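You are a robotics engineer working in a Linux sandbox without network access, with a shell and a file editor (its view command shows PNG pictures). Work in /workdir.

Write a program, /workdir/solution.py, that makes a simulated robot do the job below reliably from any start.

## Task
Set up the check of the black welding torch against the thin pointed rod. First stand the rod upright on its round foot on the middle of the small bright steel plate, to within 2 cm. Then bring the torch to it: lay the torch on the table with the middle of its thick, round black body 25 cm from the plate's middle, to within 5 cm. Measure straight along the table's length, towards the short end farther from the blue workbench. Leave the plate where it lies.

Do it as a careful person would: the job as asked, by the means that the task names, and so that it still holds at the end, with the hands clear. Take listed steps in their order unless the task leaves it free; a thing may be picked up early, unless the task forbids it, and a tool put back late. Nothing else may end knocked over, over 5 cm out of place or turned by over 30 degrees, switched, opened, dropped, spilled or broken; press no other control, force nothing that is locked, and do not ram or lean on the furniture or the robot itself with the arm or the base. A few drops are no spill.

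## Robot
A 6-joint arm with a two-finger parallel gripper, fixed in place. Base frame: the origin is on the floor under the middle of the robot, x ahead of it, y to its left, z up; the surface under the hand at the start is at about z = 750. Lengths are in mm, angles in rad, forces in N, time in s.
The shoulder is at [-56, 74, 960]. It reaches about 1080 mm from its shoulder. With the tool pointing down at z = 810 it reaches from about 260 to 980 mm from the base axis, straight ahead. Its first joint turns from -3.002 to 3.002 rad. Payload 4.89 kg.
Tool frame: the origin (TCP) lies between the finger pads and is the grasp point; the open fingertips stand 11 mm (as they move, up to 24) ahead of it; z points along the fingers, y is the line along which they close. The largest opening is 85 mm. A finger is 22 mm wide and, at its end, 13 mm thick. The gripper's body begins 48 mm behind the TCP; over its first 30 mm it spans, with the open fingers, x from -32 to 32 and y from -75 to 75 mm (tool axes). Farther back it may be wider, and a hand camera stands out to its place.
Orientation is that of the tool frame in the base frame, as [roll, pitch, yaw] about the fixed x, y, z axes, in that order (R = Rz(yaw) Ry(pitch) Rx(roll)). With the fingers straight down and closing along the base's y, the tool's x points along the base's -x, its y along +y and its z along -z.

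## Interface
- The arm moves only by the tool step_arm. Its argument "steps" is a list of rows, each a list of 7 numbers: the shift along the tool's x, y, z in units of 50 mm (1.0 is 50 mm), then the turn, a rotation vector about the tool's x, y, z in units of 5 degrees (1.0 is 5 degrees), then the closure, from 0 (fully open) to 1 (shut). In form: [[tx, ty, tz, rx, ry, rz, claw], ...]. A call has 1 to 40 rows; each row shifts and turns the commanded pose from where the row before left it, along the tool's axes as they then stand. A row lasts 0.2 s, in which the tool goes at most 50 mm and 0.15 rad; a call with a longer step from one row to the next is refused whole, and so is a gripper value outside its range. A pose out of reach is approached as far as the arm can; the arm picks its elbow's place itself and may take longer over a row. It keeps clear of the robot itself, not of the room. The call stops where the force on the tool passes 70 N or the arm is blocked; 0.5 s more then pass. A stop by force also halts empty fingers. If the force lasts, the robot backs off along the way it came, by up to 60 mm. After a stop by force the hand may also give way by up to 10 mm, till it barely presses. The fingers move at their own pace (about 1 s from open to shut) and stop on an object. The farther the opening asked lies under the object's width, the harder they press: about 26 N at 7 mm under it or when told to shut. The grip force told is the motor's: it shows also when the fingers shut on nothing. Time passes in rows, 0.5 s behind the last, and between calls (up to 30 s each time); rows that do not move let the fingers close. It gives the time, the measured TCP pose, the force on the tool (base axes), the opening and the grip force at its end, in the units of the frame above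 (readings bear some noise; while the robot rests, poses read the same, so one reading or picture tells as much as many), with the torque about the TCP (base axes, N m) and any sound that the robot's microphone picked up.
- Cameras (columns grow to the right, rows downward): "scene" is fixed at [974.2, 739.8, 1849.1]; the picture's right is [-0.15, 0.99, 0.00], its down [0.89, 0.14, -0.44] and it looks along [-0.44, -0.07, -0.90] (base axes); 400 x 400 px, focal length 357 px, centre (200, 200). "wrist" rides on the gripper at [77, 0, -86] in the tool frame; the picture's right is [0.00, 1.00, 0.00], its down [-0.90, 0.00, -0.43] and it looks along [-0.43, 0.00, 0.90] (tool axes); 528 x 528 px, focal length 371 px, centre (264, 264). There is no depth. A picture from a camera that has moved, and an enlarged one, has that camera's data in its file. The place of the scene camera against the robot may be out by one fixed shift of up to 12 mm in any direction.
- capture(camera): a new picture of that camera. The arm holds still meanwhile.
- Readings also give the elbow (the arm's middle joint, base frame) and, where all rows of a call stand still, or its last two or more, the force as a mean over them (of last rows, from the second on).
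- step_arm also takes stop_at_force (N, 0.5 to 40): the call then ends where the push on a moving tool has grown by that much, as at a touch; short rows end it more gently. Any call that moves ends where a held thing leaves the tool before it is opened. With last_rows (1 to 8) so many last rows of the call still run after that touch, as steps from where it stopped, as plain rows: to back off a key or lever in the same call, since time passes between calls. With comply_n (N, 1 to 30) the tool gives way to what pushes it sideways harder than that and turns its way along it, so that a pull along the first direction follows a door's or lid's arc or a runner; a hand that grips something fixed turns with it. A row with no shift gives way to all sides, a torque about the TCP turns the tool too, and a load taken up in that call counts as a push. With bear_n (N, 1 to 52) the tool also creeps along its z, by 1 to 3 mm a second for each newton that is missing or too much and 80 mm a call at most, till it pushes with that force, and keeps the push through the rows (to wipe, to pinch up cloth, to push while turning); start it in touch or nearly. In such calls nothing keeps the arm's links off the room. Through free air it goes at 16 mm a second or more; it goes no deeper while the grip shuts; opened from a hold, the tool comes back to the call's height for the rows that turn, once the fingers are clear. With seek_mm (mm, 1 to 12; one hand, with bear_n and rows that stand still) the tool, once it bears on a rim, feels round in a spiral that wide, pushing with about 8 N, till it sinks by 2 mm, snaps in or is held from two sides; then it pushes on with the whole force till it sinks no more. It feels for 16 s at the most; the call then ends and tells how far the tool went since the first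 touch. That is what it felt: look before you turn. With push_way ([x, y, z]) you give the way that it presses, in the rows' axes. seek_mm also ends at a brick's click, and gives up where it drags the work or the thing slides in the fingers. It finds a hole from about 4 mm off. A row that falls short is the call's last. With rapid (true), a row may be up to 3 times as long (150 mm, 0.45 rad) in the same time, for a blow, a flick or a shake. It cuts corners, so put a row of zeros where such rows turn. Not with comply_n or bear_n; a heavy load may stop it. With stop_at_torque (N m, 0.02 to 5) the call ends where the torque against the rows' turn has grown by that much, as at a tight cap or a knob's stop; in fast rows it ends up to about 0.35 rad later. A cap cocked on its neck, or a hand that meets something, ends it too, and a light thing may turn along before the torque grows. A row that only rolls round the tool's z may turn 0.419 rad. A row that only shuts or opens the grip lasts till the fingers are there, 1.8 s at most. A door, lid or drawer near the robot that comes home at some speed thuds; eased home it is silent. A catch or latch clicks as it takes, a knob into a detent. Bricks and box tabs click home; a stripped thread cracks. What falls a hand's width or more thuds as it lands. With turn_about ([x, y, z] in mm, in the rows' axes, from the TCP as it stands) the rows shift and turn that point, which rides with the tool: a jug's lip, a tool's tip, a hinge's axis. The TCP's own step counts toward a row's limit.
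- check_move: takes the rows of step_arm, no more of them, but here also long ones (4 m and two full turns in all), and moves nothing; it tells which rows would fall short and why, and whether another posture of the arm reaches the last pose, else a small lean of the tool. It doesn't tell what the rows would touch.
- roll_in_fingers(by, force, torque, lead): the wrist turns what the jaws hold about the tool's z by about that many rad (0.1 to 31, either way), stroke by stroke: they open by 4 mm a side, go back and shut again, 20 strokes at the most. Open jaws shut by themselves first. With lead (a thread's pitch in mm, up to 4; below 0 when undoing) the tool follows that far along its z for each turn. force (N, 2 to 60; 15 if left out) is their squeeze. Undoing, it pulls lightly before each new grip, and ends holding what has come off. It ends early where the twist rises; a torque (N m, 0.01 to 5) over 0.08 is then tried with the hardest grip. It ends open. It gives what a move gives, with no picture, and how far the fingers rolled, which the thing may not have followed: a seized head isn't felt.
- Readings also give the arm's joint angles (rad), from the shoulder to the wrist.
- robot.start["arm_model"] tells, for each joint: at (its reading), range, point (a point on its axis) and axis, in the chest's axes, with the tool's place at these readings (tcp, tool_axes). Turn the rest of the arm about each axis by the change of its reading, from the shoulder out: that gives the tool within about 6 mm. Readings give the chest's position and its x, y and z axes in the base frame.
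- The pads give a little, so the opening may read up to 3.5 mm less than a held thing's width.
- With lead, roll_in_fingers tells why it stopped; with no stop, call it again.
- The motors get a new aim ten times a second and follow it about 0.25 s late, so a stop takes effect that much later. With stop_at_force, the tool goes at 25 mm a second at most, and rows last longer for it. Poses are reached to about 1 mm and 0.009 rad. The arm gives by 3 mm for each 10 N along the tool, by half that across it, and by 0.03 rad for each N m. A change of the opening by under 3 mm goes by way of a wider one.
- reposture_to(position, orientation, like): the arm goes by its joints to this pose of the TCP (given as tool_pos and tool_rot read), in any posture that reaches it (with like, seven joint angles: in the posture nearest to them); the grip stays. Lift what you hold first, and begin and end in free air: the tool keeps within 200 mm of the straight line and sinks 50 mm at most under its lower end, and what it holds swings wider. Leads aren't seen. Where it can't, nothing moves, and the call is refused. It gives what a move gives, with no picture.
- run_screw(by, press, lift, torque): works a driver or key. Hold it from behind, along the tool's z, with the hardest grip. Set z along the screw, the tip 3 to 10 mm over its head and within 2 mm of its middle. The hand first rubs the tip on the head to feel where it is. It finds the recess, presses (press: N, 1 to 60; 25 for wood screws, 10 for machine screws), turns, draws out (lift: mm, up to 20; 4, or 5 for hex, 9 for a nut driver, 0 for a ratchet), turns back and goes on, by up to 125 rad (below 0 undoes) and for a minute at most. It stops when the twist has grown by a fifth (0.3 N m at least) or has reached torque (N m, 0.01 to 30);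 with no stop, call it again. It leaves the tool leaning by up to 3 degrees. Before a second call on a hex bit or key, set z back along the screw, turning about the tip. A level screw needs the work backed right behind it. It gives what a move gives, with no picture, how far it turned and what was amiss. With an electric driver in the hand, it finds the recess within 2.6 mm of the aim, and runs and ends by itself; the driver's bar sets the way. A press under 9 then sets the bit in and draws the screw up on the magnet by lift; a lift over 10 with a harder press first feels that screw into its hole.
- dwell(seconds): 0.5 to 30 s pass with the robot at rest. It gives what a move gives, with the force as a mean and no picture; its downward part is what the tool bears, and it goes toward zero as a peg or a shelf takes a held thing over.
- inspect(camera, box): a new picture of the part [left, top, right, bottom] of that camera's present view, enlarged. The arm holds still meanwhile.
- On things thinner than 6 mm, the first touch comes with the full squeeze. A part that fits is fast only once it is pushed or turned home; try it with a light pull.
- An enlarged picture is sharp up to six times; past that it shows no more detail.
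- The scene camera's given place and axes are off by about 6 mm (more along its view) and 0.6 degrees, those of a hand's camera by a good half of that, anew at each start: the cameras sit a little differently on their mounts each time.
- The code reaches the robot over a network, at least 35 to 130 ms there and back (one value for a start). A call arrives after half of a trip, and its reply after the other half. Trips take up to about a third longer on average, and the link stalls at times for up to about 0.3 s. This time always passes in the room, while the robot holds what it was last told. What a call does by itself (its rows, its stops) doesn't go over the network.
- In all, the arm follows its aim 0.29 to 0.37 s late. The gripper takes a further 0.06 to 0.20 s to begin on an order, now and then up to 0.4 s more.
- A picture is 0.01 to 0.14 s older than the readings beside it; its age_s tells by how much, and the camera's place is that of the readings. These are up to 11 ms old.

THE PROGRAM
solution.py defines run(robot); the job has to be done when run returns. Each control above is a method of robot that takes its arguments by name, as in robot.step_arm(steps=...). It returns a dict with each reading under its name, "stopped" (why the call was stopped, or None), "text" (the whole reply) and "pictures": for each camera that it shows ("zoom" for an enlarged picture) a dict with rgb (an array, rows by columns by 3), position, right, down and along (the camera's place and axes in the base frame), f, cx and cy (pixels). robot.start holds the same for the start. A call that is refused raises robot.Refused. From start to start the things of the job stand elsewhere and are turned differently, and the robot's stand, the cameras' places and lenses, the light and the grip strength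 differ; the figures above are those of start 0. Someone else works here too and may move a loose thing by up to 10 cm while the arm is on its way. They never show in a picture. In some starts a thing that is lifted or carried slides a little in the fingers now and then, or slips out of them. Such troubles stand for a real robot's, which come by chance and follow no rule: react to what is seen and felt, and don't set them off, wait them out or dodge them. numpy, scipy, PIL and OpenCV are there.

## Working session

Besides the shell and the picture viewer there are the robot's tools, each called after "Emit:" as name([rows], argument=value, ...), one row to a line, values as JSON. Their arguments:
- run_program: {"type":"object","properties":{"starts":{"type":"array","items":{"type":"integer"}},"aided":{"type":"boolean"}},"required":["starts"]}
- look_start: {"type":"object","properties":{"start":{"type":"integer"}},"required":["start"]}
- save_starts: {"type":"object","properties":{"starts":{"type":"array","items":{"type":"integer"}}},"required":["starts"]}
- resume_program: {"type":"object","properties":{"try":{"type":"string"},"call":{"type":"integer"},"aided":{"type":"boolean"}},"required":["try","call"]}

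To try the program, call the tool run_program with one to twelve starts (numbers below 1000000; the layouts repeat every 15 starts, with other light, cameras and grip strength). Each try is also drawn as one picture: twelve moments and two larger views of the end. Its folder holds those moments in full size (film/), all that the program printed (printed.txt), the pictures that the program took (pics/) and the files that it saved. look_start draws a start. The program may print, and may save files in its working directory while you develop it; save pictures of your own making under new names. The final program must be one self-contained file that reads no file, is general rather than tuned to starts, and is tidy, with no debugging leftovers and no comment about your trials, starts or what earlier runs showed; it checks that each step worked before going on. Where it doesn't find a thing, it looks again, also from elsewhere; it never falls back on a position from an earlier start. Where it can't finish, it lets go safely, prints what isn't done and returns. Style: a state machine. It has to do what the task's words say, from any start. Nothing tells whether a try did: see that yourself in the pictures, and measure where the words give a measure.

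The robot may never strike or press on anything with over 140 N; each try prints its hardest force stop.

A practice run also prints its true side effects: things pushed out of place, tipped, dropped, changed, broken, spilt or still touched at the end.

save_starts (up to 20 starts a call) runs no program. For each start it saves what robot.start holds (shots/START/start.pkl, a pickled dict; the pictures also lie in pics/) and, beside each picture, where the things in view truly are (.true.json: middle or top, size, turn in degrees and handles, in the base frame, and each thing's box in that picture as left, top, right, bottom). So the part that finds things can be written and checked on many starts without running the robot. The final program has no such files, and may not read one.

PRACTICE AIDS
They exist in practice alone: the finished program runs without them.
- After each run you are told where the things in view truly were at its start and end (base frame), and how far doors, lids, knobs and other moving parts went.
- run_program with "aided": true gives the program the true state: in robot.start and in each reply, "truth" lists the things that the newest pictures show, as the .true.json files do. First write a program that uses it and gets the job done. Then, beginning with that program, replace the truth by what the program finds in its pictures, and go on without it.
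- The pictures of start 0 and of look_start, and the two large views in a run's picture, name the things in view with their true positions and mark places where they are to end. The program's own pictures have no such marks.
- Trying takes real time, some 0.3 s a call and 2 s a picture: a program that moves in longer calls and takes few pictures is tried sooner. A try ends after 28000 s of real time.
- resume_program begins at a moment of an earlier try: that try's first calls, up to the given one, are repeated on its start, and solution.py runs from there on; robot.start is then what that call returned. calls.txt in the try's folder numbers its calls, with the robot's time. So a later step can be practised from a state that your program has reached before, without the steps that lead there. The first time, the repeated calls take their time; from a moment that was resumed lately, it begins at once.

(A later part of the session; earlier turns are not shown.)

```bash
cd /workdir && cat parts/b_see.py
```

```text
# ------------------------------------------------------------------- outlines in pictures

def blurred(image, sigma):
    return cv2.GaussianBlur(image.astype(np.float32), (0, 0), sigma)


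class View:
    """One picture and its camera, with the pixels that the robot hides blanked out."""

    def __init__(self, picture, camera, robot_balls, error):
        self.camera, self.robot_balls = camera, robot_balls
        self.log_rgb = np.log(blurred(picture["rgb"], 0.6) + 8)
        self.focal, self.centre = picture["f"], np.array([picture["cx"], picture["cy"]])
        self.given_eye = np.array(picture["position"], float)
        self.given_axes = np.stack([picture["right"], picture["down"], picture["along"]], 1)
        self.put_right(error)

    def mounted(self, error):
        """The camera's place and axes, given the error of its mount (a shift and a turn)."""
        return (self.given_eye + self.given_axes @ error[:3],
                self.given_axes @ Rotation.from_rotvec(error[3:]).as_matrix())

    def put_right(self, error):
        self.eye, self.axes = self.mounted(error)
        rows, columns = np.indices(self.log_rgb.shape[:2])
        self.rays = self.rays_of(np.stack([columns, rows], -1) + 0.5, self.axes)
        self.open = np.ones(rows.shape, bool)
        for offset, radius in zip(self.robot_balls[:, :3] - self.eye, self.robot_balls[:, 3] + 4):
            if np.linalg.norm(offset) > radius + 20:
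                self.open &= self.rays @ offset < np.sqrt(offset @ offset - radius ** 2)
        shade = self.log_rgb.max(-1)
        layers = {"shade": shade, "red": self.log_rgb[..., 0], "green": self.log_rgb @ [-1.2, 3.4, -1.8],
                  "calm": -0.6 * np.log(blurred(np.abs(shade - blurred(shade, 1.5)), 1) + 0.03)}
        self.layers = {name: np.where(self.open, layer, np.nan) for name, layer in layers.items()}

    def rays_of(self, pixels, axes):
        depth = np.full(pixels.shape[:-1] + (1,), self.focal)
        return unit(np.concatenate([pixels - self.centre, depth], -1) @ axes.T)

    def pixels(self, points):
        local = (points - self.eye) @ self.axes
        depth = np.where(local[..., 2:] > 20, local[..., 2:], np.nan)
        return self.centre + self.focal * local[..., :2] / depth

    def sample(self, layer, points):
        """The layer's values where these points would show; NaN where they would not."""
        pixels = np.nan_to_num(self.pixels(points) - 0.5, nan=-5.0)
        return map_coordinates(self.layers[layer], [pixels[..., 1], pixels[..., 0]], order=1, cval=np.nan)

    def on_level(self, pixels, height, error):
        eye, axes = self.mounted(error)
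        rays = self.rays_of(pixels, axes)
        return eye + rays * (height - eye[2]) / rays[:, 2:]


class Shape:
    """An outline. Inside each of its points it is darker (tone 1) or brighter (-1) than
    outside, or either (0). A thin shape counts a pair of points only if both match."""
    layer, softness, thin = "shade", 0.3, False
    worst = -1.0    # what a point counts where the tone is the wrong way round

    def outline(self, eyes):
        """The points and their outward normals as seen from each eye, in the shape's axes."""
        return self.points, self.normals

    def tally(self, poses, views, blur):
        """Per pose: how many points the views bear out to within blur mm, and how many they see.
        The fixed camera's views are coarser and much alike, so they count for less."""
        origins, axes = poses[:, :3], axes_of(poses)
        agreement, seen = np.zeros(len(poses)), np.zeros(len(poses))
        fixed_views = sum(view.camera == "scene" for view in views)
        for view in views:
            weight = 0.5 / fixed_views if view.camera == "scene" else 1.0
            points, normals = self.outline(np.einsum("ni,nij->nj", view.eye - origins, axes))
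            points = origins[:, None] + points @ axes.transpose(0, 2, 1)
            normals = normals @ axes.transpose(0, 2, 1)
            pixel = np.linalg.norm(origins - view.eye, axis=1)[:, None, None] / view.focal
            reach = np.maximum(blur, 1.3 * pixel)
            step = (view.sample(self.layer, points + normals * reach)
                    - view.sample(self.layer, points - normals * np.minimum(reach, self.depth[:, None])))
            step = np.where(self.tone == 0, np.abs(step), step * self.tone)
            step = np.maximum(np.tanh(step / self.softness), self.worst)
            if self.thin:
                step = step.reshape(len(poses), -1, 2).min(-1).repeat(2, 1)
            agreement += weight * np.nansum(step, 1)
            seen += weight * np.isfinite(step).sum(1)
        return agreement, seen

    def evidence(self, poses, views, blur):
        parts = np.array_split(poses, len(poses) * len(self.tone) // 100000 + 1)
        agreement, seen = np.hstack([self.tally(part, views, blur) for part in parts])
        return agreement - 0.2 * seen

    def match(self, pose, views, blur):
        """How well the views show the outline at this pose, up to 1."""
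        agreement, seen = self.tally(pose[None], views, blur)
        return agreement[0] / (seen[0] + 0.25 * len(self.tone))

    def ranked(self, poses, views, blur):
        """The poses, from the likeliest down."""
        return poses[np.argsort(-self.evidence(poses, views, blur))]

    def refine(self, poses, views, steps, finest):
        """Climbs from each pose in ever finer steps. Returns the best pose and its match."""
        poses, steps = np.atleast_2d(poses), np.array(steps, float)
        while True:
            moves = np.array(list(itertools.product(*[(0, -step, step) if step else (0,) for step in steps])))
            for _ in range(2):
                trials = poses[:, None] + moves
                scores = self.evidence(trials.reshape(-1, 6), views, steps[0]).reshape(len(poses), -1)
                poses = trials[np.arange(len(poses)), scores.argmax(1)]
            poses = poses[np.argsort(-scores.max(1))[:(len(poses) + 1) // 2]]
            if steps[0] <= finest:
                return poses[0], self.match(poses[0], views, 3 * finest)
            steps = steps / 2


class Disc(Shape):
    """A dark, level disc at some height over the origin."""

    def __init__(self, radius, height, softness):
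        self.normals = level(np.radians(np.arange(0, 360, 30)))
        self.points = radius * self.normals + height * UP
        self.tone, self.depth = np.ones(len(self.points)), np.full(len(self.points), radius)
        self.softness = softness


class Rectangle(Shape):
    def __init__(self, length, width, spacing, tone, layer, softness, worst=-1.0):
        self.half, self.layer, self.softness, self.worst = np.array([length, width]) / 2, layer, softness, worst
        xs, ys = (np.linspace(-1, 1, 2 * round(size / spacing) + 1)[1::2] for size in (length, width))
        rim = np.array([(x, side, 0, side) for x in xs for side in (-1, 1)]
                       + [(side, y, side, 0) for y in ys for side in (-1, 1)])
        self.points = np.c_[rim[:, :2] * self.half, np.zeros(len(rim))]
        self.normals = np.c_[rim[:, 2:], np.zeros(len(rim))]
        self.tone, self.depth = np.full(len(rim), tone), np.full(len(rim), width / 2)

    def outside(self, pose, points):
        """How far the points lie outside the rectangle, seen from above; below 0 inside it."""
        over = np.abs((points[..., :3] - pose[:3]) @ axes_of(pose))[..., :2] - self.half
        return np.linalg.norm(np.maximum(over, 0), axis=-1) + np.minimum(over.max(-1), 0)


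def rib(way, radius, slope=0, tone=1, angles=(np.nan,)):
    """Pairs of outline points on a circle, some way along an axis. The slope is the angle by
    which their normals face along the axis. They lie at the given angles from the side that
    faces the eye, or else where the line of sight grazes the surface. Angles are in degrees."""
    return [(way, radius, np.radians(slope), tone, np.radians(angle), side)
            for angle in angles for side in (-1, 1)]


class Turned(Shape):
    """A shape of round parts, each (start, axis, ribs)."""

    def __init__(self, *parts, thin=False, layer="shade"):
        rows = np.array([[*(np.array(start) + way * np.array(axis)), *axis, *rest]
                         for start, axis, ribs in parts for way, *rest in itertools.chain(*ribs)])
        self.centres, self.directions = rows[:, :3], rows[:, 3:6]
        self.depth, self.slopes, self.tone = rows[:, 6], rows[:, 7:8], rows[:, 8]
        self.angles, self.sides, self.thin, self.layer = rows[:, 9:10], rows[:, 10:], thin, layer

    def outline(self, eyes):
        sight = unit(eyes[:, None] - self.centres)
        along = (sight * self.directions).sum(-1, keepdims=True)
        facing = unit(sight - along * self.directions)
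        grazing = -np.tan(self.slopes) * along / np.sqrt(np.maximum(1 - along ** 2, 1e-6))
        cos = np.where(np.isnan(self.angles), grazing, np.cos(self.angles))
        sin = self.sides * np.sqrt(np.where(np.abs(cos) < 1, 1 - cos ** 2, np.nan))
        radial = cos * facing + sin * np.cross(self.directions, facing)
        return (self.centres + self.depth[:, None] * radial,
                np.cos(self.slopes) * radial + np.sin(self.slopes) * self.directions)


# ----------------------------------------------------------------------------- the things

ORIGIN, AHEAD = (0, 0, 0), (1, 0, 0)
TABLE = Rectangle(1200, 800, 80, 1, "green", 0.5, worst=-0.1)    # its origin is the middle of its top


def grid_points(centre, half, step):
    """A level grid that spans half (x, y) to each side of the centre pose."""
    xs, ys = (np.arange(-(size // step), size // step + 1) * step for size in half)
    offsets = np.stack(np.meshgrid(xs, ys), -1).reshape(-1, 2)
    return centre[:3] + offsets @ axes_of(centre)[:, :2].T


def poses_at(points, headings=(0.0,), pitch=0.0, roll=0.0):
    return np.vstack([np.c_[points, np.tile([heading, pitch, roll], (len(points), 1))] for heading in headings])


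def first_few(poses, count, spacing):
    """The first of the poses that lie at least some mm apart."""
    chosen = []
    while len(chosen) < count and len(poses):
        chosen.append(poses[0])
        poses = poses[np.linalg.norm(poses[:, :3] - poses[0, :3], axis=1) >= spacing]
    return np.array(chosen)


def headings_every(degrees, up_to=360):
    return np.radians(np.arange(0, up_to, degrees))


def find_table(views, height, finest, least_match):
    points = grid_points(thing_pose(height * UP), (1100, 1100), 65)
    poses = TABLE.ranked(poses_at(points, headings_every(7.5, 180)), views, 55)
    table, match = TABLE.refine(first_few(poses, 16, 60), views, (48, 48, 0, 0.065, 0, 0), finest)
    require(match > least_match, "the table is not in sight")
    return table


def workbench_evidence(view, table):
    """How much a view shows of blue paint next to wooden boards, beyond the table."""
    red, green, blue = np.moveaxis(view.log_rgb, -1, 0)
    way = (table[2] - view.eye[2]) / np.minimum(view.rays[..., 2:], -1e-6)
    beyond = view.open & (TABLE.outside(table, view.eye + way * view.rays) > 30)
    require(beyond.mean() > 0.05, "the room beyond the table is not in sight")
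    walls = beyond & (green >= np.percentile(green[beyond], 70))
    warmth, brightness = red - blue - np.median((red - blue)[walls]), green - np.median(green[walls])
    paint = beyond & (warmth < -0.45) & (brightness < -0.6)
    wood = beyond & (warmth > 0.25) & (brightness > -1.0)
    return np.sqrt(blurred(paint, 12) * blurred(wood, 12)).mean()


class Thing:
    """A loose thing on the table, and its pose when it was last seen."""
    pose = None

    def room(self):
        return NO_BALLS if self.pose is None else placed(self.balls, self.pose)

    def fit(self, poses, views):
        return self.shape.refine(poses, views, self.steps, self.finest)

    def search(self, views, centre, half):
        """The likeliest pose on a patch of the table's top, and its match."""
        return self.fit(self.guesses(views, centre, half), views)

    def accept(self, pose, match):
        if match >= self.least_match:
            self.pose = pose
        return match >= self.least_match

    def find(self, views, table):
        """Looks for it all over the table. Tells whether it is seen."""
        return self.accept(*self.search(views, table, TABLE.half - 20))

    def track(self, views, table):
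        """Looks for it where it was, and round there. Tells whether it is seen."""
        if self.pose is None:
            return False
        here = self.fit(self.pose, views)
        there = self.search(views, thing_pose(np.r_[self.pose[:2], table[2]], self.pose[3]), (125, 125))
        doubt = 0.1 if apart(here[0], there[0]) > 30 else 0.02
        return self.accept(*(there if there[1] > here[1] + doubt else here))


class Plate(Thing):
    """Its origin is the middle of its top."""
    name, height = "plate", 10.0
    shape = Rectangle(150, 100, 21, -1, "shade", 0.2)
    balls = np.array([[x, y, -10, 12] for x in np.linspace(-68, 68, 7) for y in np.linspace(-43, 43, 5)])
    steps, finest, least_match = (8, 8, 0, 0.12, 0, 0), 1.0, 0.5

    def guesses(self, views, centre, half):
        poses = poses_at(grid_points(centre, half, 16) + self.height * UP, headings_every(15, 180))
        return first_few(self.shape.ranked(poses, views, 13), 12, 20)


class Torch(Thing):
    """Its origin is the middle of its round body; its neck sets out along x and then bends.
    It rests on its body and its nozzle, with the bend to either side."""
    name, weight, height = "torch", 12.8, 47.5
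    pitch, rolls = np.radians(11.5), np.radians([-14, -166])
    bend, bent = np.array([185, 0, 0]), np.array([0.755, -0.656, 0])
    bulge = Turned((ORIGIN, UP, [rib(48 * np.sin(slope), 48 * np.cos(slope), np.degrees(slope))
                                 for slope in np.radians([-35, -18, 0, 18, 35])]))
    shape = Turned(
        (ORIGIN, AHEAD, [rib(-54, 45, -90, 1, (15, 45)), rib(-36, 42.5, -90, 1, (15, 45)),
                         rib(-26, 42, -12), rib(-10, 47.5, -15), rib(-2, 48.3), rib(7, 48.3, 10),
                         rib(14, 46.5, 20), rib(22, 44, 30), rib(31, 37, 42), rib(44, 27, 20),
                         rib(57, 17.5), rib(64, 17.3), rib(70, 16.8)]
         + [rib(way, 8.5) for way in (79, 90, 105, 120, 135, 150, 165)]),
        (bend, bent, [rib(20, 8.5), rib(38, 8.5), rib(51, 9, 90, 1, (15, 45)),
                      rib(70, 10, 0, -1), rib(90, 9.5, 0, -1)]))
    balls = np.vstack([[[-58, 0, 0, 50], [-28, 0, 0, 46], [0, 0, 0, 49], [35, 0, 0, 33], [60, 0, 0, 19]],
                       [[way, 0, 0, 10] for way in range(85, 186, 20)],
                       np.c_[bend + np.outer(range(20, 101, 20), bent), np.full(5, 11)]])
    steps, finest, least_match = (6, 6, 0, 0.05, 0, 0), 0.75, 0.33

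    def resting(self, point, heading, table):
        return thing_pose(np.r_[point[:2], table[2] + self.height], heading, self.pitch, self.pose[5])

    def guesses(self, views, centre, half):
        spots = self.bulge.ranked(poses_at(grid_points(centre, half, 12) + self.height * UP), views, 12)
        poses = poses_at(spots[:400, :3], headings_every(7.5), self.pitch, self.rolls[0])
        return [np.r_[pose[:5], roll] for pose in first_few(self.shape.ranked(poses, views, 9), 8, 13)
                for roll in self.rolls]


class Tube(Thing):
    """An offcut that is only in the way. It shows best by its black mouth."""
    name = "tube"
    shape = Disc(20.5, 100, 0.4)
    balls = np.array([[0, 0, z, 31] for z in (15, 48, 80)])
    steps, finest, least_match = (5, 5, 0, 0, 0, 0), 1.25, 0.55

    def __init__(self, torch):
        self.torch = torch

    def guesses(self, views, centre, half):
        points = grid_points(centre, half, 8)
        poses = poses_at(points[apart(points, self.torch.pose) > 70])
        return first_few(self.shape.ranked(poses, views, 7), 8, 20)


class Rod(Thing):
    """Its origin is under its magnetic foot, and its shaft runs along z."""
    name, weight, foot_radius = "rod", 1.0, 20.0
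    foot_ribs = [rib(0.3, 20, -20, 1, (12, 36, 60)), rib(6.3, 19.8, 0, -1, (15, 45)),
                 rib(6.5, 20, 0, 0, (100, 120, 140, 160))]
    foot = Turned((ORIGIN, UP, foot_ribs + [rib(40, 3), rib(55, 3)]))
    shaft = Turned((ORIGIN, UP, [rib(way, 3) for way in range(28, 130, 25)]), thin=True)
    shape = Turned((ORIGIN, UP, foot_ribs + [rib(way, 3) for way in range(30, 130, 11)]
                    + [rib(131, 2.8, 22), rib(134, 1.8, 40)]), thin=True)
    # Where it lies, it glints.
    lying_shaft = Turned((ORIGIN, UP, [rib(way, 3) for way in range(28, 130, 25)]), thin=True, layer="calm")
    lying_shape = Turned((ORIGIN, UP, [rib(0, 20, -90, 1, (20, 160)), rib(3, 20), rib(6.5, 20, 90, 1, (20, 160))]
                          + [rib(way, 3) for way in range(20, 135, 11)]), thin=True, layer="calm")
    balls = np.array([[0, 0, 8, 22]] + [[0, 0, z, 7] for z in range(34, 138, 11)])
    least_match = 0.35

    def __init__(self, plate):
        self.plate = plate

    @staticmethod
    def stands(pose):
        return axes_of(pose)[2, 2] > 0.999

    @staticmethod
    def lies(pose):
        return axes_of(pose)[2, 2] < 0.5

    def fit(self, poses, views):
        first = np.atleast_2d(poses)[0]
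        if self.lies(first):
            return self.lying_shape.refine(poses, views, (3, 3, 0, 0, 0, 0.03), 1.5)
        tilt = 0 if self.stands(first) else 0.025
        return self.shape.refine(poses, views, (2, 2, 0, 0, tilt, tilt), 0.5)

    def floor(self, points, height):
        """The points, put on the table's top at this height, or on the plate."""
        on_plate = Plate.shape.outside(self.plate.pose, points) < 0
        return points * [1, 1, 0] + (height + Plate.height * on_plate)[..., None] * UP

    def resting(self, point, heading, table):
        return thing_pose(self.floor(point, table[2]), heading)

    def guesses(self, views, centre, half):
        points = self.floor(grid_points(centre, half, 3.5), centre[2])
        poses = self.shaft.ranked(poses_at(points, [centre[3]]), views, 4)[:1500]
        return first_few(self.shape.ranked(poses, views, 3), 16, 5)

    def find(self, views, table):
        return super().find(views, table) or (self.pose is not None and self.find_askew(views, table))

    def find_askew(self, views, table):
        """Looks for it round its last place, leaning on the plate's edge or lying. Tells whether it is seen."""
        points = self.floor(grid_points(thing_pose(self.pose[:3]), (95, 95), 4.5), table[2])
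        leaning = self.shaft.ranked(poses_at(points + 6 * UP, headings_every(12), np.radians(16)), views, 4.5)
        lying = poses_at(points + 17 * UP, headings_every(6), np.radians(96.5))
        off_edge = Plate.shape.outside(self.plate.pose, carried(self.balls[1::3], lying[:, :3], axes_of(lying)))
        lying = self.lying_shaft.ranked(lying[np.abs(off_edge).mean(1) > 15], views, 5)    # the edge glints too
        fits = [self.fit(first_few(shape.ranked(poses[:3000], views, 4), 12, 4), views)
                for shape, poses in ((self.shape, leaning), (self.lying_shape, lying))]
        return self.accept(*max(fits, key=lambda fit: fit[1]))

    def track_in_hand(self, views, point, heading, length):
        """Looks for it hanging from the point by about this length: it may have slid along the
        pads, and swung between them. Tells whether it is seen."""
        poses = np.array([[0, across, -way, heading, swing, 0] for way in np.arange(length - 14, length + 46, 2)
                          for across in (-2, 0, 2) for swing in np.radians(np.arange(-30, 31))])
        poses[:, :3] = point + np.einsum("nij,nj->ni", axes_of(poses), poses[:, :3])
        poses = first_few(self.foot.ranked(poses, views, 2.5), 12, 4)
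        pose, match = self.foot.refine(poses, views, (2, 2, 2, 0, 0, 0), 0.5)
        if match >= 0.44:
            shaft = point - pose[:3]
            self.pose = thing_pose(pose[:3], heading, np.arctan2(shaft @ level(heading), shaft[2]))
        return match >= 0.44


# --------------------------------------------------------------------- camera calibration

def shared_spots(views, table):
    """Spots of the table's pattern that two views share: (view, pixels, other view, pixels)."""
    cell, half, search = 1.7, 16, 24
    xs, ys = (np.arange(-size, size, cell) for size in TABLE.half + 10)
    axes = axes_of(table)
    grid = table[:3] + xs[None, :, None] * axes[:, 0] + ys[:, None, None] * axes[:, 1]
    maps = []
    for view in views:
        red = view.sample("red", grid)
        filled = np.nan_to_num(red, nan=4.0)
        band = blurred(filled, 1.0) - blurred(filled, 3.5)
        whole = cv2.erode(np.isfinite(red).astype(np.uint8), np.ones((2 * half + 6,) * 2, np.uint8))
        maps.append((view, band / np.sqrt(blurred(band * band, 3) + 1e-4), whole))

    edge, pairs = half + search, []
    for (view, pattern, whole), (other, other_pattern, other_whole) in itertools.combinations(maps, 2):
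        if view.camera == other.camera == "scene":
            continue
        spots = []
        for y, x in itertools.product(range(edge, len(ys) - edge, 26), range(edge, len(xs) - edge, 26)):
            if not (whole[y, x] and other_whole[y, x]):
                continue
            likeness = cv2.matchTemplate(other_pattern[y - edge:y + edge, x - edge:x + edge],
                                         pattern[y - half:y + half, x - half:x + half], cv2.TM_CCOEFF_NORMED)
            _, peak, _, (i, j) = cv2.minMaxLoc(likeness)
            if peak > 0.55 and 0 < i < 2 * search and 0 < j < 2 * search:
                before, after = likeness[[j, j - 1], [i - 1, i]], likeness[[j, j + 1], [i + 1, i]]
                shift = np.array([i, j]) - search + 0.5 * (before - after) / (before + after - 2 * peak - 1e-6)
                spots.append([grid[y, x], grid[y, x] + axes[:, :2] @ shift * cell])
        if len(spots) >= 3:
            spots = np.array(spots)
            pairs.append((view, view.pixels(spots[:, 0]), other, other.pixels(spots[:, 1])))
    return pairs


def mount_errors(views, table):
    """The errors of both cameras' mounts, and the table's height, that make the views agree."""
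    pairs = shared_spots(views, table)
    spread = np.array([4] * 3 + [0.007] * 3 + [12] * 3 + [0.012] * 3 + [3])

    def unpack(x):
        x = x * spread
        return {"wrist": x[:6], "scene": x[6:12]}, table[2] + x[12]

    def misfit(x):
        errors, height = unpack(x)
        return np.concatenate([x] + [(a.on_level(here, height, errors[a.camera])
                                      - b.on_level(there, height, errors[b.camera]))[:, :2].ravel()
                                     for a, here, b, there in pairs])

    rough = least_squares(misfit, np.zeros(len(spread)), loss="soft_l1")
    fit = least_squares(misfit, rough.x, loss="cauchy", f_scale=0.7)
    require((np.abs(fit.fun) < 1.5).sum() > 200, "the cameras' pictures do not fit together")
    return unpack(fit.x)


class Cameras:
    """Takes views with the hand's camera and the fixed one."""

    def __init__(self, robot, arm):
        self.robot, self.arm = robot, arm
        self.errors = {"wrist": np.zeros(6), "scene": np.zeros(6)}

    def view(self, picture, camera):
        return View(picture, camera, self.arm.balls(), self.errors[camera])

    def capture(self, camera):
        return self.view(self.robot.capture(camera=camera)["pictures"][camera], camera)

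    def zoom(self, point, half):
        """The fixed camera's enlarged view of what lies within half mm of the point."""
        whole = self.robot.start["pictures"]["scene"]
        right, down, depth = np.array([whole["right"], whole["down"], whole["along"]]) @ (point[:3] - whole["position"])
        size = np.array(whole["rgb"].shape[1::-1])
        reach = int(np.clip(whole["f"] * half / depth, 34, size.min() / 2))
        middle = np.array([whole["cx"], whole["cy"]]) + whole["f"] * np.array([right, down]) / depth
        middle = np.clip(middle, reach, size - reach).astype(int)
        reply = self.robot.inspect(camera="scene", box=np.r_[middle - reach, middle + reach].tolist())
        return self.view(reply["pictures"]["zoom"], "scene")

    def look(self, point, half):
        return [self.capture("wrist"), self.zoom(point, half)]

    def calibrate(self, views, table):
        """Puts right these views and all later ones. Returns the table's height as they show it."""
        self.errors, height = mount_errors(views, table)
        for view in views:
            view.put_right(self.errors[view.camera])
        return height
```

```bash
cd /workdir && cat parts/c_move.py
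```

```text
# -------------------------------------------------------------------------------- the arm

ARM_MARGIN = 15.0    # the arm's links feel nothing, so they keep farther off things than the hand


class Body:
    """The arm's geometry: which hand poses it reaches, and the room it takes up there."""

    def __init__(self, start):
        model = start["arm_model"]
        points = np.array(model["point"]) + start["chest position"]
        tcp = np.array(model["tcp"]) + start["chest position"]
        across, tool_z, out = np.array(model["axis"][1]), np.array(model["axis"][6]), level(model["at"][0])

        def in_plane(a, b):
            return np.hypot((a - b) @ out, (a - b)[2])

        self.ranges, self.hub = np.array(model["range"]), points[0]
        self.upper_arm, self.forearm = in_plane(points[3], points[1]), in_plane(points[4], points[3])
        self.offset = (points[5] - self.hub) @ across
        self.hand_length = (tcp - points[5]) @ tool_z
        self.wrist_link = np.linalg.norm(tcp - self.hand_length * tool_z - points[5])
        self.stand = np.array([[*self.hub, 100], [*(self.hub - 100 * UP), 100]]
                              + [[x, y, self.hub[2] - 190, 85] for x in (-105, 0, 105) for y in (-105, 0, 105)])
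        self.pole = np.array([[-60, -220, self.hub[2] + z, 68] for z in range(-100, 500, 40)])    # on the stand

    @staticmethod
    def hand_balls(opening):
        """Balls round the gripper and its camera, in tool axes."""
        pad, tip = opening / 2 + 6, 13 - 13 * (opening / FULL_OPENING) ** 2
        finger = np.array([[0, pad, tip, 12], [0, pad + 2, tip - 16, 14], [0, pad + 8, tip - 36, 20],
                           [0, 48, -72, 32]])
        trunk = [[0, 0, -85, 40], [0, 0, -120, 45], [0, 0, -155, 45], [0, 0, -195, 48],
                 [50, 0, -115, 22], [84, 0, -98, 28]]
        return np.vstack([finger, finger * [1, -1, 1, 1], trunk])

    def solve(self, points, axes, opening):
        """For tool poses (N, 3), (N, 3, 3): the reach to spare (below 0 where there is none, or
        a joint would pass its range), and the balls round the hand and round the arm."""
        x, z = axes[..., 0], axes[..., 2]
        wrist = points - self.hand_length * z
        radius = apart(wrist, self.hub)
        pan = bearing(wrist - self.hub) - np.arcsin(np.minimum(self.offset / radius, 1))
        out, across = level(pan), level(pan + np.pi / 2)
        link = unit(np.cross(z, across))
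        knuckle = wrist - self.wrist_link * link
        ahead, high = ((knuckle - self.hub) * out).sum(1), knuckle[:, 2] - self.hub[2]
        span, a, b = np.hypot(ahead, high), self.upper_arm, self.forearm
        bend = np.arccos(np.clip((span ** 2 - a * a - b * b) / (2 * a * b), -1, 1))
        lift = np.arctan2(ahead, high) - np.arctan2(b * np.sin(bend), a + b * np.cos(bend))
        pitch = np.arctan2(link[:, 2], (link * out).sum(1)) + lift + bend
        roll = np.arctan2((np.cross(x, link) * z).sum(1), -(x * link).sum(1))
        allowed = (radius > self.offset + 90) & (np.abs((z * across).sum(1)) < 0.94)
        allowed &= bend < self.ranges[3, 1] - 0.25
        for joint, angle in ((0, pan), (1, lift), (4, pitch), (6, roll)):
            allowed &= (angle > self.ranges[joint, 0] + 0.1) & (angle < self.ranges[joint, 1] - 0.1)
        spare = np.where(allowed, 0.996 * (a + b) - span, -1000.0)

        elbow = self.hub + a * (np.sin(lift)[:, None] * out + np.cos(lift)[:, None] * UP)
        shoulder, forearm_end = self.hub + self.offset * across, knuckle - self.offset * across
        arm = [(wrist, 52), (wrist - 30 * z, 50), (knuckle, 52), (knuckle - 30 * link, 50),
               (knuckle - 70 * across, 50), (forearm_end - 15 * across, 55),
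               (forearm_end + 28 * unit(forearm_end - elbow), 52)]
        arm += [(elbow + t * (forearm_end - elbow), 68 - 25 * t) for t in np.linspace(0, 0.85, 7)]
        arm += [(shoulder + t * (elbow - self.hub), 72) for t in np.linspace(0, 1, 7)]
        arm = np.stack([np.c_[centre, np.full(len(points), size)] for centre, size in arm], 1)
        return spare, carried(self.hand_balls(opening), points, axes), arm


def poses_along(route, step, turn):
    """Hand poses along a route's straight legs, at most step mm and turn rad apart."""
    poses = []
    for a, b in zip(route, route[1:]):
        rows = max(np.linalg.norm((b - a)[:3]) / step, np.linalg.norm((b - a)[3:]) / turn)
        poses += list(np.linspace(a, b, int(np.ceil(rows - 1e-6)) + 1)[1:])
    return np.array(poses or [route[-1]])


class Arm:
    """Moves the hand along routes that keep clear of the table and of what is on it."""

    def __init__(self, robot):
        self.robot, self.reading, self.body = robot, robot.start, Body(robot.start)
        self.opening = FULL_OPENING    # what the fingers are told
        self.load = NO_BALLS           # what is held, in tool axes
        self.table = thing_pose(ROUGH_TABLE_HEIGHT * UP)

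    @property
    def point(self):
        return np.array(self.reading["tool_pos"], float)

    @property
    def axes(self):
        return Rotation.from_euler("xyz", self.reading["tool_rot"]).as_matrix()

    @property
    def pose(self):
        axes = self.axes
        heading = bearing(axes[:, 1]) - np.pi / 2
        return self.unwound(hand_pose(self.point, heading, np.arctan2(axes[:, 2] @ level(heading), -axes[2, 2])))

    def outward(self, point):
        return bearing(point[:3] - self.body.hub)

    def unwound(self, pose):
        """The same pose, with its heading counted from the wrist's mid position."""
        middle = self.outward(pose) - 0.2
        return hand_pose(pose[:3], middle + wrap(pose[3] - middle), pose[4])

    def balls(self):
        """Balls round the hand and the arm as they stand."""
        _, hand, arm = self.body.solve(self.point[None], self.axes[None], self.reading["opening"])
        return np.vstack([hand[0], arm[0]])

    def take_up(self, balls):
        self.load = np.c_[(balls[:, :3] - self.point) @ self.axes, balls[:, 3]]

    def judge(self, poses, obstacles, opening, load=NO_BALLS):
        """Per hand pose: the reach to spare, the least gap to the obstacles (for a load also to
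        the table's edge), and the least height over the table."""
        poses = np.atleast_2d(poses)
        points, axes = poses[:, :3], hand_axes(poses)
        spare, hand, arm = self.body.solve(points, axes, opening)
        load = carried(load, points, axes)
        everything = np.concatenate([hand, load, arm], 1)
        gap = np.minimum.reduce([gaps(hand, obstacles), gaps(load, obstacles), gaps(arm, obstacles) - ARM_MARGIN,
                                 gaps(hand, self.body.stand), gaps(arm, self.body.pole),
                                 (-TABLE.outside(self.table, load)).min(1, initial=np.inf)])
        return spare, gap, (everything[..., 2] - everything[..., 3]).min(1) - self.table[2]

    def comfort(self, poses, obstacles, opening, load=NO_BALLS):
        """A score for the reach and the room that these hand poses leave; -inf if they leave none."""
        spare, gap, height = (values.min() for values in self.judge(poses, obstacles, opening, load))
        return min(spare, 60) + 2 * min(gap, 50) if spare > 2 and gap > 6 and height > 0 else -np.inf

    def within_reach(self, pose):
        """The pose, drawn in towards the robot if it lies too far out."""
        poses = [shifted(pose, -way * level(self.outward(pose))) for way in range(0, 450, 15)]
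        return poses[np.argmax(self.judge(poses, NO_BALLS, FULL_OPENING)[0] > 30)]

    def route_to(self, goal, obstacles, margins):
        """The shortest of a family of routes (up, in, round, down) with the widest of the margins."""
        start, goal = self.pose, self.unwound(goal)
        opening = max(self.opening, self.reading["opening"])
        require(np.isfinite(self.comfort(goal, obstacles, opening)), "a pose is out of reach or too tight")
        end_spare, end_gap, end_height = self.judge([start, goal], obstacles, opening, self.load)
        sideways, low = np.cross(UP, unit((goal - start)[:3])), max(start[2], goal[2])
        routes = [[start, goal]]
        for rise, inward, side in itertools.product((0, 50, 120, 200, 300), (0, 80, 200),
                                                    (0, 90, -90, 180, -180, 320, -320)):
            a, b = (shifted(end, (low + rise - end[2]) * UP - inward * level(self.outward(end)))
                    for end in (start, goal))
            routes.append([start, a, shifted((a + b) / 2, side * sideways), b, goal])
        routes.sort(key=lambda route: np.linalg.norm(np.diff(route, axis=0)[:, :3] * [1, 1, 3], axis=1).sum())
        for margin, route in itertools.product(margins, routes):
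            poses = poses_along(route, 15, 0.08)
            spare, gap, height = self.judge(poses, obstacles, opening, self.load)
            # A tight start or goal may be left and reached, but the way widens from there.
            way = np.linalg.norm(poses[:, None, :3] - np.array([start[:3], goal[:3]]), axis=-1)
            needed = np.minimum((end_gap - 4 + 0.15 * np.maximum(way - 30, 0)).min(1), margin)
            if (spare.min() >= min(0, end_spare[0] - 1) and (gap >= needed).all()
                    and height.min() >= min(15, end_height.min() - 3) and self.permits(route)):
                return route
        raise Trouble("there is no clear way for the arm")

    def rows(self, poses):
        """The rows that lead from where the hand is through these poses."""
        point, axes, rows = self.point, self.axes, []
        for pose in poses:
            turn = Rotation.from_matrix(axes.T @ hand_axes(pose)).as_rotvec(degrees=True)
            rows.append([*(axes.T @ (pose[:3] - point) / 50), *(turn / 5), 1 - self.opening / FULL_OPENING])
            point, axes = pose[:3], hand_axes(pose)
        return np.array(rows).tolist()

    def permits(self, route):
        return "would fall short" not in self.robot.check_move(steps=self.rows(poses_along(route, 100, 0.25)[:40]))

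    def follow(self, poses, **options):
        """Runs through the poses, one a row. Returns why it stopped short, or None."""
        for first in range(0, len(poses), 40):
            self.reading = self.robot.step_arm(steps=self.rows(poses[first:first + 40]), **options)
            if self.reading["stopped"]:
                return self.reading["stopped"]
        return None

    def travel(self, poses, **options):
        stopped = self.follow(poses, **options)
        require(not stopped, f"the arm did not get there ({stopped})")
        require(np.linalg.norm(self.point - poses[-1][:3]) < 12, "the arm fell short of its goal")

    def go(self, goal, obstacles):
        """Takes the empty hand to the goal, wide of the obstacles."""
        self.travel(poses_along(self.route_to(goal, obstacles, (100, 50, 20)), 45, 0.12))

    def carry(self, goal, obstacles, force):
        """Takes the load to the goal, low and slowly. Stops where it drags or bumps with this force."""
        self.travel(poses_along(self.route_to(goal, obstacles, (30, 15)), 20, 0.06), stop_at_force=force)

    def slide(self, goal, step):
        """Goes straight to the goal, by step mm a row."""
        self.travel(poses_along([self.pose, self.unwound(goal)], step, 0.05))

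    def feel(self, goal, step, force):
        """Goes straight towards the goal till it meets the force. Tells whether it stopped short."""
        poses = poses_along([self.pose, self.unwound(goal)], step, 0.05)
        return bool(self.follow(poses, stop_at_force=force))

    def set_fingers(self, opening):
        """Opens or shuts the fingers, and returns the opening that they reach."""
        self.opening = opening
        self.reading = self.robot.step_arm(steps=[[0, 0, 0, 0, 0, 0, 1 - opening / FULL_OPENING]])
        return self.reading["opening"]

    def weigh(self):
        """The mean downward pull on the resting hand."""
        self.reading = self.robot.dwell(seconds=0.8)
        return -self.reading["mean force"][2]
```

```bash
cd /workdir && cat parts/d_job.py
```

```text
# -------------------------------------------------------------------------------- the job

TORCH_DISTANCE = 250.0
ROD_TOLERANCE, TORCH_TOLERANCE = 12.0, 30.0    # tighter than asked, as the cameras err a little
CARRY_HEIGHT = 35.0
MOST_TROUBLES, MOST_STEPS = 10, 100

# Along the table and across it from its middle, and the heading and the lean in degrees.
# The first and the last stop look out over the table's ends.
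SURVEY_STOPS = ((150, 0, -90, 50), (230, -120, -35, -8), (0, -120, 0, -20), (-230, -120, 35, -8), (0, 0, 90, 50))


@dataclass
class Grip:
    """A way to hold a thing."""
    point: np.ndarray     # where it is held, in its own axes
    lean: float           # of the hand, likewise
    depth: float          # how far that point lies ahead of the TCP
    width: float          # what the fingers shut on
    opening: float        # the fingers' opening to come and go with
    stand_offs: tuple     # the stops on that way, each (back, up)
    touch: float          # the force that tells of a touch

    def on(self, pose):
        """The hand pose that holds a thing which has this pose."""
        return backed_off(hand_pose(pose[:3] + axes_of(pose) @ self.point, pose[3], self.lean - pose[4]), self.depth)

    def origin(self, hand):
        """Where the thing's origin is when the hand holds it from this pose."""
        return backed_off(hand, -self.depth)[:3] - axes_of(np.r_[hand[:4], self.lean - hand[4], 0]) @ self.point

    def hands(self, pose):
        """The hand poses that are needed to pick the thing up at this pose, or to put it there."""
        hand = self.on(pose)
        return [hand, shifted(hand, CARRY_HEIGHT * UP)] + [backed_off(hand, *way) for way in self.stand_offs]


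def shaft_grip(lean):
    return Grip(92 * UP, lean, depth=6, width=6, opening=45, stand_offs=((120, 0), (55, 0)), touch=4)


def fingertip_grip(lean):
    """For the rod where it lies: near its foot, where the shaft is highest."""
    return Grip(38 * UP, lean, depth=21, width=6, opening=30, stand_offs=((120, 0), (55, 0)), touch=4)


def collar_grip():
    return Grip(np.array([76.5, 0, 0]), np.radians(-42.5), depth=-2.5, width=35, opening=62,
                stand_offs=((80, 120), (25, 75)), touch=8)


def best(options, score, trouble):
    scores = [score(option) for option in options]
    require(np.isfinite(max(scores)), trouble)
    return options[int(np.argmax(scores))]


class State(Enum):
    FIND_TABLE = auto()
    SURVEY = auto()
    CHECK_ROD = auto()
    PICK_ROD = auto()
    PLACE_ROD = auto()
    CHECK_TORCH = auto()
    PICK_TORCH = auto()
    PLACE_TORCH = auto()
    RECOVER = auto()
    GIVE_UP = auto()
    DONE = auto()


class Job:
    """The state machine. Each state is the method of its name, and returns the next state."""

    def __init__(self, robot):
        self.robot, self.arm = robot, Arm(robot)
        self.cameras = Cameras(robot, self.arm)
        self.plate, self.torch = Plate(), Torch()
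        self.rod, self.tube = Rod(self.plate), Tube(self.torch)
        self.things = (self.plate, self.torch, self.rod, self.tube)
        self.away = None         # along the table, away from the workbench
        self.held = self.grip = self.pick_height = None
        self.rod_is_set = False
        self.troubles = 0

    def run(self):
        state = State.FIND_TABLE
        for step in itertools.count():
            if state is State.DONE:
                return
            if self.troubles > MOST_TROUBLES or step > MOST_STEPS:
                state = State.GIVE_UP
            try:
                state = getattr(self, state.name.lower())()
            except (Trouble, self.robot.Refused) as trouble:
                print(f"{state.name}: {trouble}")
                self.troubles += 1
                state = State.RECOVER

    # ---- states

    def find_table(self):
        if self.troubles:
            self.arm.go(self.arm.within_reach(shifted(self.arm.pose, 2 * self.aside())), NO_BALLS)
        views = [self.cameras.capture("scene"), self.cameras.capture("wrist")]
        self.arm.table = find_table(views, ROUGH_TABLE_HEIGHT, finest=12, least_match=0.25)
        return State.SURVEY

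    def survey(self):
        """Looks over the whole table and past its ends, and finds the workbench and the things."""
        arm, table = self.arm, self.arm.table
        out = min(table[3] + np.pi / 2, table[3] - np.pi / 2, key=lambda h: abs(wrap(h - arm.outward(table))))
        along, across = level(out - np.pi / 2), level(out)
        views = []
        for x, y, turn, lean in SURVEY_STOPS:
            point = table[:3] + x * along + y * across + 440 * UP + self.aside()
            arm.opening = FULL_OPENING
            arm.go(arm.within_reach(hand_pose(point, out + np.radians(turn), np.radians(lean))), self.obstacles())
            views += self.cameras.look(table[:3] + np.sign(turn) * 270 * along, 450)
        arm.table = find_table(views, self.cameras.calibrate(views, table), finest=3, least_match=0.4)
        if apart(arm.table, table) > 90 or abs(np.sin(arm.table[3] - table[3])) > 0.15:
            return State.SURVEY
        if self.away is None:
            first, last = (workbench_evidence(view, arm.table) for view in (views[0], views[-2]))
            require(max(first, last) > 3 * min(first, last) + 0.002, "the workbench is not in sight")
            length = level(arm.table[3])
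            self.away = length * np.sign(length @ along) * np.sign(last - first)
        for thing in self.things:
            require(thing.find(views, arm.table) or thing is self.tube, f"the {thing.name} is not in sight")
        return State.CHECK_ROD

    def check_rod(self):
        self.rod_is_set = False
        views = self.overlook(self.rod)
        plate_is_seen = self.plate.track(views, self.arm.table)
        self.see(self.rod, views)
        if not self.rod_is_within(ROD_TOLERANCE):
            return State.PICK_ROD
        require(plate_is_seen, "the plate is not in sight")
        self.rod_is_set = True
        return State.CHECK_TORCH

    def pick_rod(self):
        """Takes the rod by its shaft, with a lean that also suits the plate."""
        def score(grip):
            return (sum(max(self.rod_comfort(grip, pose) for pose in self.rod_poses(spot))
                        for spot in (self.rod.pose, self.plate.pose)) - 25 * abs(abs(grip.lean) - 0.6))

        if Rod.lies(self.rod.pose):
            grips = [fingertip_grip(lean) for lean in np.radians([50, 56, 62, -50, -56, -62])]
        else:
            grips = [shaft_grip(lean) for lean in np.radians([15, 25, 35, 45, 52, 57, 62])]
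        grip = best(grips, score, "the rod cannot be brought to the plate")
        self.rod.pose = self.best_rod_pose(grip, self.rod.pose)
        if not self.grasp(self.rod, grip):
            return State.CHECK_ROD
        if Rod.stands(self.rod.pose):
            self.peel_rod()
        self.lift()
        return State.PLACE_ROD

    def place_rod(self):
        """Stops short of the plate to see it and the rod in the hand, then stands the rod on it."""
        def stop(turn):
            return shifted(goal, (CARRY_HEIGHT - Plate.height) * UP - 115 * level(arm.outward(goal) + turn))

        def score(turn):
            return arm.comfort(grip.on(stop(turn)), self.obstacles(self.rod), grip.opening, arm.load) - 40 * abs(turn)

        arm, grip = self.arm, self.grip
        self.refit_grip(self.glance(self.plate))
        goal = self.best_rod_pose(grip, self.plate.pose)
        self.carry(stop(best(np.radians(np.arange(-120, 121, 30)), score, "there is no room by the plate")))
        self.refit_grip(self.glance(self.plate))
        goal = self.best_rod_pose(grip, self.plate.pose)
        self.carry(shifted(goal, 20 * UP))
        self.refit_grip(self.glance(self.plate))
        if apart(goal, self.plate.pose) > 15:
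            return State.PLACE_ROD
        self.carry(np.r_[self.plate.pose[:3] + 15 * UP, goal[3:]])
        self.set_down()
        return State.CHECK_ROD

    def check_torch(self):
        self.see(self.torch, self.overlook(self.torch))
        if apart(self.torch.pose, self.torch_goal()) > TORCH_TOLERANCE:
            return State.PICK_TORCH
        self.glance(self.plate)
        if not self.rod_is_within(ROD_TOLERANCE + 5) or apart(self.torch.pose, self.torch_goal()) > TORCH_TOLERANCE + 5:
            return State.CHECK_ROD
        print("The rod stands on the middle of the plate, and the torch lies 25 cm from it.")
        return State.DONE

    def pick_torch(self):
        grip = collar_grip()
        require(np.isfinite(self.comfort(self.torch, grip, self.torch.pose)), "the torch cannot be reached")
        if not self.grasp(self.torch, grip):
            return State.CHECK_TORCH
        self.lift()
        return State.PLACE_TORCH

    def place_torch(self):
        """Lays the torch at its goal, turned so that its neck keeps off the plate and the rod."""
        def score(pose):
            room = placed(Torch.balls, pose)
            gap = min(gaps(room, self.obstacles(self.torch)), -TABLE.outside(self.arm.table, room).max() - 20)
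            return (self.comfort(self.torch, self.grip, pose) + (3 * min(gap, 45) if gap > 10 else -np.inf)
                    - 30 * abs(wrap(pose[3] - self.torch.pose[3])))

        self.glance(self.plate)
        poses = poses_at(self.torch_goal()[None], self.torch.pose[3] + headings_every(10), *self.torch.pose[4:])
        goal = best(poses, score, "there is no room for the torch")
        self.carry(shifted(goal, CARRY_HEIGHT * UP))
        self.glance(self.plate)
        if apart(goal, self.torch_goal()) > 15:
            return State.PLACE_TORCH
        self.set_down()
        return State.CHECK_ROD

    def recover(self):
        if self.held:
            self.set_down()
        return State.FIND_TABLE if self.away is None else State.SURVEY

    def give_up(self):
        with suppress(Trouble, self.robot.Refused):
            if self.held:
                self.set_down()
        if not self.rod_is_set:
            print("Not done: standing the rod on the middle of the plate.")
        print("Not done: laying the torch 25 cm from the plate.")
        return State.DONE

    # ---- looking

    def aside(self):
        """A shift of the places to look from, another one after each trouble."""
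        return min(self.troubles, 1) * 70 * level(2.4 * self.troubles)

    def see(self, thing, views):
        require(thing.track(views, self.arm.table), f"the {thing.name} is not in sight")

    def overlook(self, thing):
        """Holds the hand's camera over a thing, and returns both cameras' views of it."""
        def hand(lean, turn):
            pose = hand_pose(thing.pose[:3], self.arm.outward(thing.pose) + turn, lean)
            return shifted(pose, 40 * UP - hand_axes(pose) @ [-37, 0, 276])

        hands = [hand(lean, 0.3 * np.sin(2.4 * self.troubles)) for lean in np.radians([15, 30, 0, 45, -15, 55])]
        self.arm.opening = FULL_OPENING
        self.arm.go(best(hands, lambda pose: self.arm.comfort(pose, self.obstacles(), FULL_OPENING),
                         f"the {thing.name} is out of reach"), self.obstacles())
        return self.cameras.look(thing.pose, 230)

    def glance(self, thing):
        """Brings up to date what the cameras see from here, between the hand and a thing."""
        middle = (self.arm.point + thing.pose[:3]) / 2
        views = self.cameras.look(middle, apart(middle, thing.pose) + 200)
        for other in self.things:
            if other is not self.held:
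                other.track(views, self.arm.table)
        return views

    def refit_grip(self, views):
        """Follows the rod where it has slid or swung in the fingers."""
        arm, grip, rod = self.arm, self.grip, self.rod
        point = arm.point + grip.depth * arm.axes[:, 2]
        hangs = abs(grip.lean - arm.pose[4]) < 0.5
        if hangs and rod.track_in_hand(views, point, arm.pose[3], np.linalg.norm(grip.point)):
            grip.point, grip.lean = (point - rod.pose[:3]) @ axes_of(rod.pose), arm.pose[4] + rod.pose[4]
            arm.take_up(rod.room())
            require(grip.point[2] < 118, "the rod hangs by its tip")

    # ---- planning

    def obstacles(self, but=None):
        return np.vstack([thing.room() for thing in self.things if thing is not but])

    def torch_goal(self):
        return np.r_[(self.plate.pose[:3] + TORCH_DISTANCE * self.away)[:2], self.arm.table[2] + Torch.height]

    def comfort(self, thing, grip, pose):
        return self.arm.comfort(grip.hands(pose), self.obstacles(thing), grip.opening)

    def rod_is_within(self, tolerance):
        return Rod.stands(self.rod.pose) and apart(self.rod.pose, self.plate.pose) < tolerance

    def rod_poses(self, spot):
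        """The rod at this pose, as told from each heading that leaves its shaft in line with the jaws."""
        shaft, headings = axes_of(spot)[:, 2], self.arm.outward(spot) + headings_every(15)
        poses = poses_at(spot[None, :3], headings)
        poses[:, 4] = np.arctan2(level(headings) @ shaft, shaft[2])
        poses[:, 5] = np.arcsin(level(headings - np.pi / 2) @ shaft)
        return poses[np.abs(poses[:, 5]) < 0.22]

    def rod_comfort(self, grip, pose):
        turn = wrap(pose[3] - self.arm.outward(pose))
        return self.comfort(self.rod, grip, pose) - 12 * abs(turn) - 150 * abs(pose[5])

    def best_rod_pose(self, grip, spot):
        return best(self.rod_poses(spot), lambda pose: self.rod_comfort(grip, pose), "the rod cannot be held there")

    # ---- handling

    def holds(self):
        return abs(self.arm.reading["opening"] - self.grip.width) < 0.5 * self.grip.width

    def grasp(self, thing, grip):
        """Closes in on a thing by stages and grips it. Returns False if it moves away meanwhile."""
        arm, planned = self.arm, thing.pose
        far, near = grip.stand_offs
        arm.opening = FULL_OPENING
        arm.go(backed_off(grip.on(planned), *far), self.obstacles())
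        self.see(thing, self.cameras.look(planned, 180))
        if apart(thing.pose, planned) > 15:
            return False
        arm.opening, planned, hand = grip.opening, thing.pose, grip.on(thing.pose)
        arm.slide(backed_off(hand, *near), 20)
        if not thing.track(self.cameras.look(planned, 180), arm.table) or apart(thing.pose, planned) > 12:
            arm.slide(backed_off(hand, *far), 20)
            return False
        thing.pose = planned
        if arm.feel(hand, 5, grip.touch):
            self.draw_back(grip)
            raise Trouble(f"the hand met something on its way to the {thing.name}")
        arm.set_fingers(0)
        self.held, self.grip, self.pick_height = thing, grip, hand[2]
        require(self.holds(), f"the fingers missed the {thing.name}")
        arm.take_up(thing.room())
        return True

    def peel_rod(self):
        """The foot clings to steel too hard for a straight pull: tips it over its rim first."""
        rim = self.rod.pose[:3] + Rod.foot_radius * level(self.rod.pose[3])
        tipped = [thing_pose(rim + 0.3 * degrees * UP, self.rod.pose[3], np.radians(degrees)) for degrees in range(1, 8)]
        self.arm.travel([self.grip.on(shifted(pose, -Rod.foot_radius * axes_of(pose)[:, 0])) for pose in tipped])

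    def lift(self):
        thing = self.held
        self.arm.slide(shifted(self.grip.on(thing.pose), CARRY_HEIGHT * UP), 7)
        require(abs(self.arm.weigh() - thing.weight) < 3 and self.holds(), f"the {thing.name} does not hang free")

    def carry(self, pose):
        """Brings the held thing to this pose."""
        self.arm.carry(self.grip.on(pose), self.obstacles(self.held), self.grip.touch)
        require(self.holds(), f"the {self.held.name} slipped out")

    def set_down(self):
        """Lowers what is held till its weight is borne, lets go and draws the hand back."""
        arm, grip, thing = self.arm, self.grip, self.held
        arm.weigh()
        if self.holds():
            arm.feel(shifted(arm.pose, (self.pick_height - 20 - arm.point[2]) * UP), 1.5, grip.touch)
            for _ in range(12):
                if arm.weigh() < 1.5:
                    break
                arm.slide(shifted(arm.pose, -2 * UP), 1)
        arm.set_fingers(grip.opening)
        self.held, arm.load = None, NO_BALLS
        thing.pose = thing.resting(grip.origin(arm.pose), arm.pose[3], arm.table)
        self.draw_back(grip)

    def draw_back(self, grip):
        hand = self.arm.pose
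        for way in reversed(grip.stand_offs):
            self.arm.slide(backed_off(hand, *way), 15)


def run(robot):
    Job(robot).run()
```

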